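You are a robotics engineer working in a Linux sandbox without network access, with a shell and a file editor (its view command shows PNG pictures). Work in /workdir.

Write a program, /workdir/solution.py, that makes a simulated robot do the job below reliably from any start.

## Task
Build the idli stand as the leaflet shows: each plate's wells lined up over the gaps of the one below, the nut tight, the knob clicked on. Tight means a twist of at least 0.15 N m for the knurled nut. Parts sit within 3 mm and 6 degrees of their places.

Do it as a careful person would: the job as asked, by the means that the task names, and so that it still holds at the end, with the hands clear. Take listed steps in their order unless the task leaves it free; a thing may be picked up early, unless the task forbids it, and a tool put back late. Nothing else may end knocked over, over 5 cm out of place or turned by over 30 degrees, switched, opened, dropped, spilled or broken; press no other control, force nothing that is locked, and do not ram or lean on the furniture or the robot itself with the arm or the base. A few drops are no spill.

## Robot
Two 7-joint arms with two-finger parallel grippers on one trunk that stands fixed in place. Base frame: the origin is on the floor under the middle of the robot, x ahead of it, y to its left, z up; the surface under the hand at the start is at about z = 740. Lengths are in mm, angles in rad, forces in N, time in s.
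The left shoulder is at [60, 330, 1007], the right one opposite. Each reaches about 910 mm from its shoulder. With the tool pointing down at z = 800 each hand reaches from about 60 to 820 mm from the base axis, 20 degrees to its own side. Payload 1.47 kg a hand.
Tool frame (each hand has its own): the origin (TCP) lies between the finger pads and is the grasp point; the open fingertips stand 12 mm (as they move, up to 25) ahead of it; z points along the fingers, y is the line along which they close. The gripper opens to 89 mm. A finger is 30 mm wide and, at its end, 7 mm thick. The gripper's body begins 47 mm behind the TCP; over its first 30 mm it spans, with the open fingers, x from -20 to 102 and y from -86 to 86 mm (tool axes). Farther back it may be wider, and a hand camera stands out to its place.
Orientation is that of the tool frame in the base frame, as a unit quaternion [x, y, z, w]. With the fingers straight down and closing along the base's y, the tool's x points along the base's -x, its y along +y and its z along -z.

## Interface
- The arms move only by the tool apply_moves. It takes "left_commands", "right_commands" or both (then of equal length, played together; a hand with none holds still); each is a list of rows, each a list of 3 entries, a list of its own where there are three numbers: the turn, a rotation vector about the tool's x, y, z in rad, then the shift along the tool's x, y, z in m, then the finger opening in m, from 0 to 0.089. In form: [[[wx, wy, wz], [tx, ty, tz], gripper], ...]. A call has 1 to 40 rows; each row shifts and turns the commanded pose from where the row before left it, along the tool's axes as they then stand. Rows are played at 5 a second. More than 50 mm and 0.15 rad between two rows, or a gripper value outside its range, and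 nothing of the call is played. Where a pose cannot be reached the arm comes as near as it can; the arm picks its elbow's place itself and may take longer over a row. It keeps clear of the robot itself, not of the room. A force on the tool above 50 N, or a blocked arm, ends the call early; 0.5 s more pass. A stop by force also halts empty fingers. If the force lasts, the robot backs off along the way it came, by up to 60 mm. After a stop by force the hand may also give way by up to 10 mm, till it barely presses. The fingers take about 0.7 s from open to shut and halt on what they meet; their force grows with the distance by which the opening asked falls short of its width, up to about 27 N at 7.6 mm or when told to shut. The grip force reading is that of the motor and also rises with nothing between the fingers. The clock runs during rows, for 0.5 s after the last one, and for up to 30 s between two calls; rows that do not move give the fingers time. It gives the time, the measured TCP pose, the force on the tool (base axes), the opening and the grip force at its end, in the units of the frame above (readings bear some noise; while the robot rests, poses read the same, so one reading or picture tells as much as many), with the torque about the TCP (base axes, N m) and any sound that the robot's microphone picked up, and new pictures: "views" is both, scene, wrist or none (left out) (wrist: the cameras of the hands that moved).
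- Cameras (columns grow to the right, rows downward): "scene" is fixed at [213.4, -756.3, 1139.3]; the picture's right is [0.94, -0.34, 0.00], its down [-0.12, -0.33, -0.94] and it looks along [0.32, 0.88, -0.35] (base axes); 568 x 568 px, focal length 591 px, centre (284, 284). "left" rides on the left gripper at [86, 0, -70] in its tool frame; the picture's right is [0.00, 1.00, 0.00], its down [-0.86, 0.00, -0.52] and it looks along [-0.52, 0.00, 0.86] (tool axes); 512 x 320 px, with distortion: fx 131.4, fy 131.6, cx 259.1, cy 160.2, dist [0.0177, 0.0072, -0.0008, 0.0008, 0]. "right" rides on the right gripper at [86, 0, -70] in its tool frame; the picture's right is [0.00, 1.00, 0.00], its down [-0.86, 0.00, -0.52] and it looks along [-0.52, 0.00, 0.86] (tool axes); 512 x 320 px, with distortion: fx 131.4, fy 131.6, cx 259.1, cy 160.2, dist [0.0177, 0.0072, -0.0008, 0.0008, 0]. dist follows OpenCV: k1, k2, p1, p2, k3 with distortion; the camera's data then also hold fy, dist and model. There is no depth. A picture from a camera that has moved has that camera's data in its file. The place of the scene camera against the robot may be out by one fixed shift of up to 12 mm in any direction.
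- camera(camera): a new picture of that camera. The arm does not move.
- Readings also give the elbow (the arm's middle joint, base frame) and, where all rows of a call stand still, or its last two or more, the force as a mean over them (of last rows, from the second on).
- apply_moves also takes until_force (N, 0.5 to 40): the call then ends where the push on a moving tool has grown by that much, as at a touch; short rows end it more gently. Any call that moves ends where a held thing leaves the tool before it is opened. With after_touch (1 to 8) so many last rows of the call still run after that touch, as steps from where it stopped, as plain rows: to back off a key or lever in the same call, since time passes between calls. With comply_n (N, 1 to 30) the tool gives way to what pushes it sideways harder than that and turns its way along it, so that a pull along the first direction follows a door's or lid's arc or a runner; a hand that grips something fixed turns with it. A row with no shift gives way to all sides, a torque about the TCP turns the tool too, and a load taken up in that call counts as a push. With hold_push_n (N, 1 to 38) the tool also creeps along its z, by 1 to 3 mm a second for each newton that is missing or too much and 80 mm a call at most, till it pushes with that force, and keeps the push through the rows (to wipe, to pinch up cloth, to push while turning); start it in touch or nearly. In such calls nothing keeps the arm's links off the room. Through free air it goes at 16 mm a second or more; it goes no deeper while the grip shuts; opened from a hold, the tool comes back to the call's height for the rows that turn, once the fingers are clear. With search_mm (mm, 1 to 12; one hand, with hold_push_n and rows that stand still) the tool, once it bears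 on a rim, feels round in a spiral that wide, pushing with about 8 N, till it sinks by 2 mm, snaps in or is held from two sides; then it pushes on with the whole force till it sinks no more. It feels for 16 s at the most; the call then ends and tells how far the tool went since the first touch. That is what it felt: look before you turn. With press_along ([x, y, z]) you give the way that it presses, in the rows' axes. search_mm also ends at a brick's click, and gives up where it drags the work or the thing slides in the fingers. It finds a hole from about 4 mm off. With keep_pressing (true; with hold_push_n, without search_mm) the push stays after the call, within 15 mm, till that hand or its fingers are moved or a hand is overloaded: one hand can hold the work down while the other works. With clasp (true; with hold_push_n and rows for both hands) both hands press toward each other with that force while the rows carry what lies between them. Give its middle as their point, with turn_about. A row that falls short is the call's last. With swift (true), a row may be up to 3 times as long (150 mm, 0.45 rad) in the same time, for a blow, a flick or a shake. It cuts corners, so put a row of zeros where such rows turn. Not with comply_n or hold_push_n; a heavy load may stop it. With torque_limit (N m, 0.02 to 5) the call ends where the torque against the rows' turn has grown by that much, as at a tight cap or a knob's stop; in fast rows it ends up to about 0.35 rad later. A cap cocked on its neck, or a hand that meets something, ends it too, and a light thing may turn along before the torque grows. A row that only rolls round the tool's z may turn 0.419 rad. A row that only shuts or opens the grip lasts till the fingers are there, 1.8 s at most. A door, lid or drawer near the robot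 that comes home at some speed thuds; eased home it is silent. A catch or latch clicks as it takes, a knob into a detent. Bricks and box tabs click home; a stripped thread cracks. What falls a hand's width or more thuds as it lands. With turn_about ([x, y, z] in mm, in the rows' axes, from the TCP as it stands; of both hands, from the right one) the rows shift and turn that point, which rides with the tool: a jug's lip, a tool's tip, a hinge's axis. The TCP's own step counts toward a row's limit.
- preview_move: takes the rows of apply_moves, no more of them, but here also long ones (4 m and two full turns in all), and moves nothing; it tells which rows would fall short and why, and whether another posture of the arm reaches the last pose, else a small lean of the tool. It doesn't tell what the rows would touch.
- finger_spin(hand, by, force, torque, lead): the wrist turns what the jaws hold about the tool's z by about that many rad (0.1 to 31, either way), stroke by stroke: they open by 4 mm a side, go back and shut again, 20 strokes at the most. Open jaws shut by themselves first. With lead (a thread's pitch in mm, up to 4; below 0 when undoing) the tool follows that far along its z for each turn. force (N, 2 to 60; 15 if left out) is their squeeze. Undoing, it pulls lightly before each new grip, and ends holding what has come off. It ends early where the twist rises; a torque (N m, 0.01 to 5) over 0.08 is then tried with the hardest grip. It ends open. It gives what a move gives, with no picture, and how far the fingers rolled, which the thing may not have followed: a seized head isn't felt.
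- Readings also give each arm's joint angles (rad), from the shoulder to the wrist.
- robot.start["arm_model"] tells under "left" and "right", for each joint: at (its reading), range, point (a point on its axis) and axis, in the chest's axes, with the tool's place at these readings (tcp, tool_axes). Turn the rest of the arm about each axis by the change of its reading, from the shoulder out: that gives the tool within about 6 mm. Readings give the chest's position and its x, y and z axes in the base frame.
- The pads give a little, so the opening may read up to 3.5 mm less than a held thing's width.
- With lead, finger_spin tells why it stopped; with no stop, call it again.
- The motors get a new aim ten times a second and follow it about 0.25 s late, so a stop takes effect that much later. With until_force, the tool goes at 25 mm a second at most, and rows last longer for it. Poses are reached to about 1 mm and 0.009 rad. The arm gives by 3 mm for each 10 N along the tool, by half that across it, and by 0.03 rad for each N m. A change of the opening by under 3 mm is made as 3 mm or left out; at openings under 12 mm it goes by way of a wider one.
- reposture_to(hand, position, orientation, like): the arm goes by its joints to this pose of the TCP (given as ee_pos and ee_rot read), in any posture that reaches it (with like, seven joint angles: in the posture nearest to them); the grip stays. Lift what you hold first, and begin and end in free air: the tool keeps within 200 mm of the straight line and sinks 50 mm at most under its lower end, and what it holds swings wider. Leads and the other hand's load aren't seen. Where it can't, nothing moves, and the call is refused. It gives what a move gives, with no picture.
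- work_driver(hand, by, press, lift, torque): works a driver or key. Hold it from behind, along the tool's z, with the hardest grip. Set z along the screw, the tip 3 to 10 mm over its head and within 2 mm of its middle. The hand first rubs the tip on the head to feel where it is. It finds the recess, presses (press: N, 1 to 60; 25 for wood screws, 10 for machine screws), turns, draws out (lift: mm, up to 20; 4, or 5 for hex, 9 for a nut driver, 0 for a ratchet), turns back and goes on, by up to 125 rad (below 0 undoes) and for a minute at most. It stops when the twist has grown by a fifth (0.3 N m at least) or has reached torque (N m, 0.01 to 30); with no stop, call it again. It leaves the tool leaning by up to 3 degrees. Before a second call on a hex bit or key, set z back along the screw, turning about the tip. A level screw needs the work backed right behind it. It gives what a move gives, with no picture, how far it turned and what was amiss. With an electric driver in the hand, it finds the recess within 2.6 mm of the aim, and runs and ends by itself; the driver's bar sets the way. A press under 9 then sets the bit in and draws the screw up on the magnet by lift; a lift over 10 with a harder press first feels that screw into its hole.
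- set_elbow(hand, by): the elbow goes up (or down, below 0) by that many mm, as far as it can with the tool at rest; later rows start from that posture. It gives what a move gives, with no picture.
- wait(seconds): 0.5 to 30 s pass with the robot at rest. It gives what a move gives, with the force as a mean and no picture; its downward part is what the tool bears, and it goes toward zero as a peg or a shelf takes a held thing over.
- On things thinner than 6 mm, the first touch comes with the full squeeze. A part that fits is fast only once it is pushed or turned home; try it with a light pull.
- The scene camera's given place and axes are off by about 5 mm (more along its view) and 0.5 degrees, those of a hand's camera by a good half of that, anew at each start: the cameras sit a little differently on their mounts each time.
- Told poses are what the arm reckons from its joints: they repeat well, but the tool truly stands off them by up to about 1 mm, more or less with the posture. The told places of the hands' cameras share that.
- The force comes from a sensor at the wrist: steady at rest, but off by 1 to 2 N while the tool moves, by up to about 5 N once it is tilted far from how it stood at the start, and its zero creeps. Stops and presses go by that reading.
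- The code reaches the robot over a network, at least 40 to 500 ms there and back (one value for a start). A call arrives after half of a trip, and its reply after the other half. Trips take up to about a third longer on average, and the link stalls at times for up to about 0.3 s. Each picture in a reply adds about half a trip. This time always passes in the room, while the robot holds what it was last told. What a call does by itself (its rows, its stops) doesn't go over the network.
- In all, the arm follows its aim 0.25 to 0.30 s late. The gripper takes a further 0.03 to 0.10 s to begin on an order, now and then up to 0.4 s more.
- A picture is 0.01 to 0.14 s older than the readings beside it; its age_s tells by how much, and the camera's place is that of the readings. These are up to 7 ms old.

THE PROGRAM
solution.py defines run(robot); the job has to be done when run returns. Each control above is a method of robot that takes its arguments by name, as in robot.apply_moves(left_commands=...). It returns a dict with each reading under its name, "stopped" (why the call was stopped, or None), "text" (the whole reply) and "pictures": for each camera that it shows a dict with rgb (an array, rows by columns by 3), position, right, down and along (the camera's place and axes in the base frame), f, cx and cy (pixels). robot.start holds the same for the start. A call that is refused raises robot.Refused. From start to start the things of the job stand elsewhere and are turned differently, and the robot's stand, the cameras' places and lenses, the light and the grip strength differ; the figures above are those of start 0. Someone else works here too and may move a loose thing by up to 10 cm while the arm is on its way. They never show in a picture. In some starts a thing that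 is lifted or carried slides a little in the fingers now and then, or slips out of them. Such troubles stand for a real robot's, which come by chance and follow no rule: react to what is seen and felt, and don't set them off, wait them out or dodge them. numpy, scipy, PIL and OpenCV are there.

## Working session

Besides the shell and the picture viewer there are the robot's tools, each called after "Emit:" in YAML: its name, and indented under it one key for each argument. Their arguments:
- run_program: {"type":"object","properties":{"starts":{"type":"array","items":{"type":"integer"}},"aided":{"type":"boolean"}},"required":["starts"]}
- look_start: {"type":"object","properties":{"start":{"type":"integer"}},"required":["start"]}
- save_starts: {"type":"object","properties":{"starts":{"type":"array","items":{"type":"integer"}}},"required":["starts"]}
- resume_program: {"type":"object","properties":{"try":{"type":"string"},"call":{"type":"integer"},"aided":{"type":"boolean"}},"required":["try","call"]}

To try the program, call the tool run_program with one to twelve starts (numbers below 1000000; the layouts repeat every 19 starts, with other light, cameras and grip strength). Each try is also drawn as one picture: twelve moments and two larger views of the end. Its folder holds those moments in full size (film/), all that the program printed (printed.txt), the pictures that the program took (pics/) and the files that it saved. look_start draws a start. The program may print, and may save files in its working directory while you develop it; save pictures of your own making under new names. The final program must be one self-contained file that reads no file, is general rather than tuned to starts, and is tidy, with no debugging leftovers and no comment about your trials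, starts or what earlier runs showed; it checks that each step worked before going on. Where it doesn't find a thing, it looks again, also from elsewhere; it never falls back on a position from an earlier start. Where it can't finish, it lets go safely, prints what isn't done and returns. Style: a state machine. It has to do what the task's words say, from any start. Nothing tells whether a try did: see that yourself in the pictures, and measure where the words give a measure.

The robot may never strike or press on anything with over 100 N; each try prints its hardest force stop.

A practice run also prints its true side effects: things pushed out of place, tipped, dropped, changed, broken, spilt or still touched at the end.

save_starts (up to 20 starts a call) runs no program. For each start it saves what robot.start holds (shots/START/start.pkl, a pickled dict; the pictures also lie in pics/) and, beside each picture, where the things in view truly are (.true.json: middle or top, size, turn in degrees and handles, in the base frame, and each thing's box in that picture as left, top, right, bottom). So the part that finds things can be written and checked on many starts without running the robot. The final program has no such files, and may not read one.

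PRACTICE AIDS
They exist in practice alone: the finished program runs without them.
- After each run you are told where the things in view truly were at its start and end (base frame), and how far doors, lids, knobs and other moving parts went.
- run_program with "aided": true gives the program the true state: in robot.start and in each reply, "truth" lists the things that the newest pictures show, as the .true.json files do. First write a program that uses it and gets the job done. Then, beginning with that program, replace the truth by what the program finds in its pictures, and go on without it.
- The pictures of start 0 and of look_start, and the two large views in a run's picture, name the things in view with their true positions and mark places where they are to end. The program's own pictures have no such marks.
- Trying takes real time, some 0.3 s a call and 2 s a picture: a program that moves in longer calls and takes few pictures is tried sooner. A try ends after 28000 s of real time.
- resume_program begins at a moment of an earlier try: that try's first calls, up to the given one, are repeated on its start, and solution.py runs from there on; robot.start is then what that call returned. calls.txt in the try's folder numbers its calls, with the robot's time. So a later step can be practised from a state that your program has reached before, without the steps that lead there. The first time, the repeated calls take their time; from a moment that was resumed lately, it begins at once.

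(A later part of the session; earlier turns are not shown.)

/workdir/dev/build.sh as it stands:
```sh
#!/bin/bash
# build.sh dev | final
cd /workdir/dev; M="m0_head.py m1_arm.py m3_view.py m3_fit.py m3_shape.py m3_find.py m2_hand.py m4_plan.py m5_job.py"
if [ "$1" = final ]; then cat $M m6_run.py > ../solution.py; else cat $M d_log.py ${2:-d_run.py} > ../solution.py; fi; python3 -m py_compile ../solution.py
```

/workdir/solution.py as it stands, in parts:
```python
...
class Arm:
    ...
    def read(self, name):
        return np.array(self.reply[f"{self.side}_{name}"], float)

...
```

```bash
cd /workdir/dev; sed -n 321,610p m5_job.py; cat m6_run.py; cat d_run.py; cat d_log.py; cat tr.sh
```

```text
        if pick.goal.exact:
            arm.take(self.kind)
            self.check_hold(self.lift())
        else:
            arm.grip(0)
            arm.take(replace(self.kind, width=np.clip(arm.opening, self.kind.length - 1, pick.goal.width)))
            self.lift()
        return State.CARRY if pick.goal.on_rod else State.SET_DOWN

    def pinch(self):
        """Slides the lower finger under the rim of a disc, shuts the fingers and lifts it."""
        arm, pick = self.arm, self.pick
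        ready = pick.goal.ready(pick.grasp, pick.hold)
        arm.feel(moved(ready, -2 * UP), 1.5, 1.0)
        if arm.pose[2, 3] < ready[2, 3] + 3:
            arm.move(moved(arm.aim, 0.7 * UP))
            arm.feel(moved(arm.aim, 1.15 * (pick.grasp - ready)[:3, 3]), 8, 1.5)
        if apart(arm.pose, pick.grasp)[0] > 7:
            return self.give_way()
        arm.grip(0)
        view = self.lift()
        if fit(RIM, Part(self.kind, self.held).rim, [view], [4, 4, 2, 0.08, 0.08, 0])[1][0] < SURE:
            raise Trouble(f"the fingers missed the {self.kind.name}")
        arm.load = replace(self.kind, width=arm.opening)
        return State.SET_DOWN

    def carry(self):
        """Brings the part over the stand, and measures the hold and the rod; on a second try, from aside too."""
        arm, world = self.arm, self.world
        goal = self.planner.rod_goal(self.kind)
        if self.on_rod:
            way = goal.way_down(self.tool_for(goal.position))
            views = [arm.look(way[0], moved(way[0], 60 * sideways(way[0])))]
        else:
            self.bring_over([goal])
            self.check_hold(arm.look())
            views, way = [], goal.way_down(self.tool_for(goal.position))
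        views.append(arm.look(way[0]))
        self.free_force, arm.heard = arm.read("wrist_force"), ""
        self.check_hold(views[-1])
        kind = self.kind
        outline = [ring(kind.radius + 1.5, z, 24) for z in (-kind.hang * (kind is HOOD), kind.length)]
        for view in views:
            view.hide(apply(view.tool @ self.hold, np.vstack(outline + [ring(kind.radius - 12, -kind.hang, 24)])))
        stand, shown = world.measure_stand(world.stand, views, 3)
        if shown < SURE:
            raise Trouble("the stand is not where it was seen")
        world.stand = stand
        if kind.hang and abs(world.askew) > IN_LINE + DEG:
            raise Trouble("the top plate has turned out of line")
        return State.THREAD

    def thread(self):
        """Feels for the rod's tip with the bore, by light touches."""
        arm = self.arm
        ahead, side = heading(facing_of(arm.aim)), sideways(arm.aim)
        seen = self.world.stand[:3, 3] + ROD_TOP * UP
        untried, tried = [(arm.rod_offset + along) * ahead + across * side for along, across in PROBES], []
        arm.move(self.tool_for(seen + max(self.held[2, 3] - ROD_TOP, 20) * UP, self.wanted_yaw()))
        while untried and len(tried) < (len(PROBES) if self.misses else 9):
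            offset = untried.pop(0)
            if any(np.linalg.norm(offset - old) < 0.6 for old in tried):
                continue
            tried.append(offset)
            above = arm.home_in(self.tool_for(seen + offset + 4 * UP, self.wanted_yaw()))
            self.free_force = arm.read("wrist_force")
            touched = arm.feel(moved(above, -11 * UP), 2.2, 0.6)
            if not touched or self.held[2, 3] < ROD_TOP - 5:
                arm.rod_offset = np.clip((arm.rod_offset + offset @ ahead) / 2, -1.5, 1.5)
                return State.SEAT
            if np.linalg.norm(self.side_force) > 0.6:
                untried.insert(0, (self.held[:3, 3] - seen) * [1, 1, 0] + 1.1 * unit(self.side_force))
            arm.move(moved(arm.aim, 5 * UP), stride=3)
        arm.move(moved(arm.aim, 15 * UP))
        return self.again(State.CARRY, 1, f"the {self.kind.name} does not find the rod")

    def seat(self):
        """Lowers the part along the rod till it rests, and checks its height and its turn."""
        arm, rest = self.arm, self.world.rest_z(self.kind)
        for n in range(10):
            stages = ((max(ROD_TOP - 36, rest + 6), 1.5), (rest + 6, 4.0), (rest - 5, 0.8))
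            touched = any(self.feel_down(z, 3.5 + 0.25 * n, stride) for z, stride in stages)
            if self.kind is NUT and not touched and n:
                return State.TAKE_BACK
            if self.kind.hang or not touched:
                self.check_hold(arm.look())
            wanted, height = self.wanted_yaw(), self.held[2, 3] - rest
            turned = wanted is not None and abs(wrap(wanted - yaw_of(self.held), WELL_PITCH)) > 2.5 * DEG
            if touched and abs(height) < (2.8 if self.kind.hang else 4.5) and not turned:
                return State.CLICK if self.kind is KNOB else State.RELEASE
            arm.move(self.tool_for(self.held[:3, 3] + 3 * UP, wanted), stride=2)
            if np.linalg.norm(self.side_force) > 0.7:
                arm.move(moved(arm.aim, np.clip(self.side_force, -1.5, 1.5) + 0.5 * unit(self.side_force)))
            if touched and height > 2.8:
                self.ease_down(5.5 + 0.4 * n, 1.3 + 0.1 * n)
        raise Trouble(f"the {self.kind.name} does not go down to its seat")

    def ease_down(self, depth, width):
        """Circles under a light push, so that a part that has caught on the rod slips on."""
        middle, turns = self.arm.aim, np.linspace(0, 1, 28)
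        self.arm.play([moved(middle, width * np.sin(np.pi * t) * heading(8 * np.pi * t) - depth * min(6 * t, 1) * UP)
                       for t in turns])
        self.arm.move(moved(middle, min(self.arm.pose[2, 3] + 1 - middle[2, 3], 0) * UP), stride=2)

    def regrip(self):
        """Feels whether a part that has left the fingers lies on the rod, and takes it again."""
        arm, rest, self.hold = self.arm, self.world.rest_z(self.kind), self.pick.hold
        tool = np.linalg.inv(self.hold)
        seat = placed(turn("z", facing_of(arm.aim) - facing_of(tool)), self.world.stand[:3, 3] + rest * UP) @ tool
        above, caught = max(arm.aim[2, 3] - seat[2, 3], 8), SHOULDER_Z - rest
        arm.move(moved(seat, above * UP), stride=10)
        for height in (caught, 0) if 0 < caught < above + 3 else (0,):
            arm.feel(moved(seat, height * UP), 3, 3)
            arm.grip(0)
            if arm.holds(self.kind):
                arm.load = self.kind
                if self.kind is NUT:
                    return State.RELEASE
                if self.kind is PLATE:
                    self.hold = np.linalg.inv(arm.pose) @ best_yaw(self.held, [arm.look()])
                arm.move(moved(arm.aim, 3 * UP), stride=2)
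                return State.SEAT
            arm.grip(self.kind.width + PLAY)
        self.hold = None
        raise Trouble(f"the {self.kind.name} is not on the rod")

    def click(self):
        """Presses the knob till it is heard to snap; failing that, tries it with a pull."""
        arm = self.arm
        rest = arm.aim
        for force in (24, 30, 36):
            if "snap" in arm.heard:
                break
            arm.feel(moved(rest, -1.6 * force * UP), force, 1.0)
            arm.play(arm.steps([rest], 4))
        if "snap" not in arm.heard:
            arm.play(arm.steps([moved(rest, 6 * UP)], 1.0) + [moved(rest, 6 * UP)] * 3)
            fast = arm.read("wrist_force")[2] - self.free_force[2] < -3
            arm.play(arm.steps([rest], 2))
            if not fast:
                raise Trouble("the knob does not click on")
        return State.RELEASE

    def release(self):
        """Leaves the part on the rod."""
        world, plate = self.world, self.kind is PLATE
        guess = placed(turn("z", yaw_of(self.held if plate else world.stand)), self.held[:3, 3] * [1, 1, 0])
        if plate and world.stack:
            world.lower_yaw = yaw_of(world.stand)
        world.stack.append(self.kind)
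        self.misses = 0
        self.stand_back(guess)
        return State.CHOOSE

    def screw(self):
        """Takes the nut from straight above and runs it down the thread."""
        world, reach = self.world, finger_reach(NUT.width)
        inward = -unit(world.stand[:3, 3])
        tools = shift(*world.stand[:2, 3], THREAD_START_Z + 3 + reach) @ hand_pose(FACINGS, 0)
        tool, _ = self.reach_top([[moved(tool, 75 * UP + 80 * inward), moved(tool, 24 * UP + 12 * inward), tool]
                                  for tool in tools])
        arm = self.arm
        if arm.feel(arm.home_in(moved(tool, 16 * UP)) @ shift(0, 0, 16), 4, 2.5):
            raise Trouble("something is in the way of the nut")
        for _ in range(5):
            arm.spin(by=15, force=15, torque=0.18, lead=THREAD_PITCH)
            if arm.reply["stopped"] or arm.pose[2, 3] - reach < world.seat_z - NUT.length + 0.5:
                return State.TIGHTEN
        raise Trouble("the nut does not come down")

    def tighten(self):
        """Turns the nut on in small steps, pressing down so that the stand does not turn with it."""
        arm, world = self.arm, self.world
        height = world.seat_z - NUT.length + 3 + finger_reach(NUT.width)
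        start = placed(arm.aim, np.append(arm.aim[:2, 3], height))
        start = start @ turn("z", min(1.4 - arm.model.roll * arm.joints[6], 0))
        twists = [0.0, 0.0]
        for push in (3, 4, 5, 6, 8, 8, 8):
            arm.move(start)
            free = arm.read("moment")[2]
            arm.take(NUT)
            angle = 0.0
            while angle < 1 and not world.nut_tight:
                angle += 0.12 if twists[-1] < TIGHT - 0.03 else 0.06
                turned = start @ turn("z", angle)
                if not arm.play([turned @ shift(0, 0, min(push + 5 * angle, 9))] * 4):
                    break
                twists.append(arm.read("moment")[2] - free)
                world.nut_tight = np.median(twists[-3:]) > TIGHT
            arm.play([turned])
            arm.grip(NUT.width + PLAY)
            if world.nut_tight:
                return State.CHOOSE
        return State.TAKE_BACK

    def take_back(self):
        """Leaves a nut that does not take the thread loose on the rod, to be turned over."""
        world = self.world
        world.stack = list(STEPS[:STEPS.index(NUT)])
        if self.arm.load:
            self.feel_down(world.seat_z - 2, 3.5, 0.8)
        self.let_go()
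        world.parts.append(Part(NUT, world.stand @ shift(0, 0, world.seat_z), measured=True, top=-UP))
        self.setbacks += 1
        return State.CHOOSE

    def set_down(self):
        """Puts the part in the hand on a free spot, from where it can be taken better."""
        arm, part, world = self.arm, self.pick.part, self.world
        goal, planner = self.pick.goal, self.planner
        goals = [goal] * (not goal.on_rod) + planner.spot_goals(part, type(goal))
        if type(goal) is Goal and not part.kind.hang:
            goals += planner.spot_goals(part, SideGoal)
        way = self.bring_over(goals + [planner.home_goal(part, type(goal))])
        arm.move(way[0], stride=20)
        early = arm.feel(way[1], 5, 5)
        if self.pick.by_rim:
            arm.load = None
            arm.feel(way[-1], 8, 4)
        else:
            arm.feel(moved(way[-1], -12 * UP), 2.5, 1.5)
            world.parts.append(part.put(self.held, goal.exact))
        self.let_go()
        self.setbacks += 1
        return State.SURVEY if self.failed or early or self.pick.by_rim else State.CHOOSE

    def align(self):
        """Turns the top plate back into line with the one below; it is measured anew once its hub is gripped."""
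        world = self.world

        def correction():
            return world.stand @ turn("z", -np.clip(world.askew, -0.5, 0.5)) @ np.linalg.inv(world.stand)

        self.setbacks += 1
        tool, view = self.reach_handle(correction())
        world.measure_lower(view)
        if abs(world.askew) > IN_LINE / 2:
            self.take_handle(tool)
            gripped, _ = world.measure_stand(world.stand, [self.arm.look()], 1.5)
            world.stand = placed(gripped, world.stand[:3, 3])
            arm, motion = self.arm, correction()
            arm.move(moved(arm.aim, 2 * UP), moved(motion @ arm.aim, 2 * UP), motion @ arm.aim, stride=1.5)
            self.stand_back(motion @ world.stand)
        return State.CHOOSE

    def slide(self):
        """Draws the stand a little aside by its top, to free a part that lies too near to it."""
        world = self.world
        offset = world.way_aside()
        self.take_handle(self.reach_handle(shift(*offset))[0])
        start = self.arm.pose
        self.arm.feel(moved(self.arm.aim, offset), 9, 1.5)
        self.stand_back(moved(world.stand, (self.arm.pose - start)[:3, 3] * [1, 1, 0]))
        return State.CHOOSE if world.lower_yaw is None or HOOD in world.stack else State.ALIGN

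    def recover(self):
        """After a trouble: finds a part on the rod again, or frees the hand and looks anew."""
        arm, on_rod = self.arm, self.on_rod
        self.misses = 0
        if arm.load and self.hold is not None and self.failed is not State.SET_DOWN:
            if on_rod and not self.draw_off():
                return State.RELEASE if self.kind is NUT else State.SEAT
            if on_rod:
                arm.move(moved(arm.aim, max(ROD_TOP + HOVER - self.held[2, 3], 0) * UP), stride=8)
            return State.SET_DOWN
        if self.failed in (State.APPROACH, State.GRASP, State.PINCH) and self.hold is None:
            self.pick.part.blocked.append(facing_of(self.pick.grasp))
        self.abandon()
        if self.failed is State.CHOOSE and self.world.way_aside() is not None:
            return State.SLIDE
        return State.REGRIP if on_rod else State.SURVEY

    def finish(self):
        """Lets go, takes the hands away and tells what is not done."""
        steps = [self.set_down] if self.arm.load and self.hold is not None and not self.on_rod else []
        steps += [self.abandon, self.let_go]
        steps += [partial(self.park, arm) for arm in sorted(self.arms, key=lambda arm: arm is not self.arm)]
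        for step in steps:
            try:
                step()
            except (Trouble, self.robot.Refused) as trouble:
                print(f"finish: {trouble}")
        missing = [f"{kind.name} (step {n})" for n, kind in enumerate(STEPS, 1) if n > len(self.world.stack)]
        if NUT in self.world.stack and not self.world.nut_tight:
            missing.insert(0, "tightening the nut")
        print("Not done: " + ", ".join(missing) if missing else "The idli stand is built.")


def run(robot):
    Job(robot).run()

import io, zlib, base64
RESUMES=[]
INJECT={}
UPTO=99
def freeze(job):
    names={id(v):k for k,v in globals().items() if isinstance(v,(Kind,type)) and k[0].isupper() and k not in('Enum','Rotation') or k=='MOUNT'}
    class P(pickle.Pickler):
        def persistent_id(s,o):
            if o is job.robot: return '@robot'
            if isinstance(o,State): return '@S'+o.name
            if isinstance(o,dict) and 'clock' in o: return '@reply'
            if isinstance(o,Ground): return ('@G',np.packbits(o.floor>TABLE_Z).tobytes())
            return names.get(id(o))
    b=io.BytesIO(); P(b).dump(job.__dict__); return zlib.compress(b.getvalue())
def thaw(data,robot):
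    class U(pickle.Unpickler):
        def persistent_load(s,p):
            if p=='@robot': return robot
            if p=='@reply': return dict(robot.start)
            if p[0]=='@G':
                g=Ground.__new__(Ground); g.floor=TABLE_Z+9.0*np.unpackbits(np.frombuffer(p[1],np.uint8))[:len(MAP_X)*len(MAP_Y)].reshape(len(MAP_X),-1); return g
            return State[p[2:]] if p[:2]=='@S' else globals()[p]
    job=Job.__new__(Job); job.__dict__=U(io.BytesIO(zlib.decompress(data))).load(); job.world.__dict__.setdefault('home',job.world.stand); job.world.__dict__.setdefault('lower_yaw',None); job.__dict__.setdefault('setbacks',0); job.__dict__.setdefault('progress',0); [p.__dict__.setdefault('top',np.zeros(3)) for p in job.world.parts+[job.pick.part] if p] if job.pick else [p.__dict__.setdefault('top',np.zeros(3)) for p in job.world.parts]; job.planner=Planner(job.world,job.arms); return job
def _wrap_all():
    import functools
    g=globals()
    for st in State:
        name=st.name.lower(); f=getattr(Job,name)
        def w(self,f=f,name=name):
            r=self.robot; r.tag=name; r.job=self; r.extra=dict(step=len(self.world.stack),kind=self.pick.part.kind.name if self.pick else None)
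            if self.setbacks>INJECT.get('most',99) and name=='choose': return State.FINISH
            if len(self.world.stack)>=UPTO and name=='choose': return State.FINISH
            r.log[-1].setdefault('snap',(name,freeze(self)))
            t0=time.process_time(); out=f(self); a=self.arm; x=''
            if name=='choose' and out is State.APPROACH: p=self.pick; x='%s %s %s cost %.2f %s'%(p.part.kind.name,p.arm.side,p.part.middle,p.cost,'' if p.goal.on_rod else 'STAGE')
            if name=='survey': x=str(self.world.stand[:2,3])+' '+' '.join('%s(%.0f,%.0f)'%(p.kind.name[0],*p.middle[:2]) for p in self.world.parts)
            if name in('grasp','pinch'): x='open %.1f'%a.opening
            if name in('thread','seat','click'): x='%s %s'%(self.held[:3,3],a.reply.get('heard') or '')
            if name in('screw','tighten'): x='%s %s'%(a.pose[:3,3],a.reply['stopped'])
            r.say('[%d t%.0f c%d cpu%.0f] %s %s'%(len(self.world.stack),a.reply['clock'],r.n,time.process_time()-t0,name,x)); return out
        setattr(Job,name,w)
    def rec(name,f,fmt):
        def w(*a):
            out=f(*a); SPY.say('     %s %s'%(name,fmt(a,out))); SPY.log[-1].setdefault('fits',[]).append((name,a[1].pose.copy() if name=='part' else a[1].copy(),out)); return out
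        return w
    World.measure_part=rec('part',World.measure_part,lambda a,o:'%s tilt %.0f %s'%(o[0][:3,3],tilt_of(o[0])/DEG,(o[1]*100).round()))
    g['measure_held']=rec('held',measure_held,lambda a,o:'%s %.1f deg %s'%((np.linalg.inv(a[1])@o[0])[:3,3],apart(a[1],o[0])[1]/DEG,(o[1]*100).round()))
    World.measure_stand=rec('stand',World.measure_stand,lambda a,o:'%s yaw %.1f %.0f'%(o[0][:2,3],yaw_of(o[0])/DEG,o[1]*100))
    among=Planner.choose_among
    def a2(self,parts,busy):
        return among(self,[p for p in parts if p.overturned and INJECT.get('flip')] or parts,busy)
    Planner.choose_among=a2
    feel=Arm.feel
    def f2(self,goal,force,stride):
        f0=self.read('wrist_force'); out=feel(self,goal,force,stride); j=SPY.job
        if SPY.tag in('thread','seat','click','pinch','slide','align') or out: SPY.say('     feel %s %s dF %s'%(out,(j.held if j.hold is not None else self.pose)[:3,3],self.read('wrist_force')-f0))
        return out
    Arm.feel=f2
    move=Arm.move; done=set(); dice=np.random.default_rng(int(SPY.start['pictures']['left']['rgb'].sum()) if 'left' in (SPY.start.get('pictures') or {}) else INJECT.get('seed',0))
    first=dice.integers(*INJECT.get('first',(0,1)))
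    if 'count' in INJECT: g['UPTO']=first+INJECT['count']
    if INJECT.get('yaw'):
        at=first+first%2; off=dice.choice([-1,1])*dice.uniform(4.5,25)*DEG; late=dice.random()<0.5; done.add(at); wy=Job.wanted_yaw; ask=World.askew.fget
        SPY.say('!! INJECT yaw %.1f at %d late %s'%(off/DEG,at,late))
        Job.wanted_yaw=lambda j: None if wy(j) is None else wy(j)+off*(len(j.world.stack)==at)
        World.askew=property(lambda w: 0.0 if late and len(w.stack)==at+1 else ask(w))
    ml=World.measure_lower
    def ml2(w,views):
        a=w.lower_yaw; ml(w,views); SPY.say('     lower %.1f -> %.1f askew %.1f'%(a/DEG,w.lower_yaw/DEG,w.askew/DEG))
    World.measure_lower=ml2
    def m2(self,*keys,**kw):
        j=SPY.job; n=len(j.world.stack)
        if INJECT and SPY.tag=='carry' and self.load and len(keys)>1 and n>=first and n not in done and self.load.name[0] in INJECT.get('kinds','pshnk') and dice.random()<INJECT.get('low',0):
            done.add(n); poses=self.steps(keys,22); k=int(dice.integers(2,len(poses)+1)); SPY.say('!! INJECT low %s %d of %d'%(self.load.name,k,len(poses)))
            lo=max(0,k-36); self.play(poses[:lo]); poses=(poses+poses[-1:]*3)[lo:k+3]; k+=1-lo
            steps=np.linalg.inv([self.aim]+poses[:-1])@poses; w=self.load.width
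            rows=[[Rotation.from_matrix(x[:3,:3]).as_rotvec().tolist(),(x[:3,3]/1000).tolist(),(w+12)/1000*(i>=k)] for i,x in enumerate(steps)]
            self.reply=self.robot.apply_moves(**{self.side+'_commands':rows}); self.aim=self.pose
            self.play([self.aim]*3)
        if (INJECT and SPY.tag=='carry' and self.load and len(keys)==1 and apart(self.aim,keys[0])[0]>50 and n>=first and n not in done
                and self.load.name[0] in INJECT.get('kinds','pshnk')):
            done.add(n); d=apart(self.aim,keys[0])[0]; s=INJECT.get('at',dice.uniform(*INJECT.get('span',(10,d+22))))
            poses=self.steps([keys[0]],25); end=moved(keys[0],-(s-d)*UP) if s>d else None
            k=len(poses) if end is not None else int(round(s/d*len(poses)))
            poses=poses+[end]*5 if end is not None else (poses+poses[-1:]*3)[:k+3]
            k+=3 if end is not None else 1
            steps=np.linalg.inv([self.aim]+poses[:-1])@poses; w=self.load.width
            rows=[[Rotation.from_matrix(x[:3,:3]).as_rotvec().tolist(),(x[:3,3]/1000).tolist(),(w+12)/1000*(i>=k)] for i,x in enumerate(steps)]
            SPY.say('!! INJECT %s %.0f of %.0f'%(self.load.name,s,d))
            self.reply=self.robot.apply_moves(**{self.side+'_commands':rows}); self.aim=self.pose
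            self.play([self.aim]*3)
        return move(self,*keys,**kw)
    Arm.move=m2
def run(robot):
    global SPY
    np.set_printoptions(precision=1,suppress=True,linewidth=190)
    if list(robot.start['left_ee_pos']) in INJECT.get('skip',[]): INJECT.clear()
    SPY=robot=Spy(robot); _wrap_all()
    s=robot.start; RESUME=min(RESUMES,key=lambda r:np.linalg.norm(np.r_[s['left_ee_pos'],s['right_ee_pos'],s['clock']]-r[3]),default=None)
    if RESUME: job=thaw(base64.b64decode(RESUME[1]),robot); job.state=State[RESUME[0].upper()]; robot.n=RESUME[2]
    else: job=Job(robot)
    globals()['print']=lambda s:(SPY.say('!! '+s),s[0].isupper() and __import__('builtins').print(s[:40]))
    try: job.run()
    except Exception:
        import traceback; print(traceback.format_exc()[-90:]); SPY.say(traceback.format_exc())
    SPY.log[0]['mounts']={a.side:a.mount for a in job.arms}; robot.save()

import pickle, time
class Spy:
    """dev only: logs replies"""
    def __init__(self, robot):
        self._r=robot; self.start=robot.start; self.Refused=robot.Refused; self.log=[]; self.tag='start'; self.n=0; self.truth=robot.start.get('truth'); self.extra={}; self.out=open('trace.txt','w')
        self.note('start',{},robot.start)
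    def say(self,s): self.out.write(s+'\n'); self.out.flush()
    def note(self,name,kw,r):
        e={k:v for k,v in r.items() if k not in('pictures','truth')}
        e.update(call=self.n,name=name,tag=self.tag,kw={k:(v if 'commands' not in k else len(v)) for k,v in kw.items()},extra=dict(self.extra))
        if getattr(self,'__dict__').get('job') and self.job.hold is not None: e['hold']=self.job.hold.copy()
        if r.get('pictures'):
            e['truth']=r.get('truth')
            e['pictures']={c:{**p,'rgb':cv2.imencode('.png',p['rgb'],[cv2.IMWRITE_PNG_COMPRESSION,1])[1]} for c,p in r['pictures'].items()}
        if r.get('truth'): self.truth=r['truth']
        self.log.append(e)
    def __getattr__(self,name):
        f=getattr(self._r,name)
        def g(**kw):
            self.n+=1; r=f(**kw); self.note(name,kw,r); return r
        return g
    def save(self): pickle.dump(self.log,open('log.pkl','wb'))
#!/bin/bash
# tr.sh run : troubles of each start
for d in /workdir/runs/$(printf %03d $1)_start*; do echo "== ${d##*_}"; awk '/^\[/{last=$1" "$3} /^!!/{s=substr($0,4,95); if(s==p){n++}else{if(n)print "    x" n+1; n=0; print "  " last " " s}; p=s} /STAGE/{print "  " $0} /Traceback|Error/{print} END{if(n)print "    x" n+1}' $d/trace.txt; done
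```

```bash
cd /workdir/dev; ./build.sh final; cd ..; wc solution.py; awk 'length>120{print FILENAME": "FNR" "length}' solution.py; python3 - <<'E'
import ast,re,collections,builtins
src=open('/workdir/solution.py').read(); t=ast.parse(src)
uses=collections.Counter()
for n in ast.walk(t):
    if isinstance(n,ast.Name) and isinstance(n.ctx,ast.Load): uses[n.id]+=1
    if isinstance(n,ast.Attribute) and isinstance(n.ctx,ast.Load): uses[n.attr]+=1
defs=set()
for n in ast.walk(t):
    if isinstance(n,(ast.FunctionDef,ast.ClassDef)): defs.add(n.name)
    if isinstance(n,(ast.Import,ast.ImportFrom)): defs|={(a.asname or a.name) for a in n.names}
    if isinstance(n,ast.Name) and isinstance(n.ctx,ast.Store): defs.add(n.id)
    if isinstance(n,ast.Attribute) and isinstance(n.ctx,ast.Store): defs.add(n.attr)
print('unused',sorted(d for d in defs if not uses[d]))
args={a.arg for n in ast.walk(t) if isinstance(n,ast.arguments) for a in n.args+n.kwonlyargs+[x for x in (n.vararg,n.kwarg) if x]}
print('undefined',sorted({n.id for n in ast.walk(t) if isinstance(n,ast.Name) and isinstance(n.ctx,ast.Load)}-defs-args-set(dir(builtins))))
for f in ast.walk(t):
    if isinstance(f,ast.FunctionDef):
        loads={n.id for n in ast.walk(f) if isinstance(n,ast.Name) and isinstance(n.ctx,ast.Load)}
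        st={n.id for n in ast.walk(f) if isinstance(n,ast.Name) and isinstance(n.ctx,ast.Store)}|{a.arg for a in f.args.args}
        u=st-loads-{'_','self'}
        if u: print(f.name,u)
print([l for l in src.splitlines() if re.search(r'open\(|truth|pickle|start \d|trial|TODO|debug|sleep|wait',l,re.I)])
print([l.strip() for l in src.splitlines() if 'print(' in l])
E
```

```text
  2328  14651 117549 solution.py
unused ['_', '__add__', '__call__', '__init__', 'align', 'approach', 'click', 'pinch', 'recover', 'regrip', 'release', 'screw', 'slide', 'survey', 'take_back', 'thread', 'tighten']
undefined []
grasps {'cramped'}
tools {'frame'}
grasps {'cramped'}
grasps {'cramped'}
tools {'frame'}
[]
['print(f"{self.state.name.lower()}: {trouble}")', 'print(f"finish: {trouble}")', 'print("Not done: " + ", ".join(missing) if missing else "The idli stand is built.")']
```

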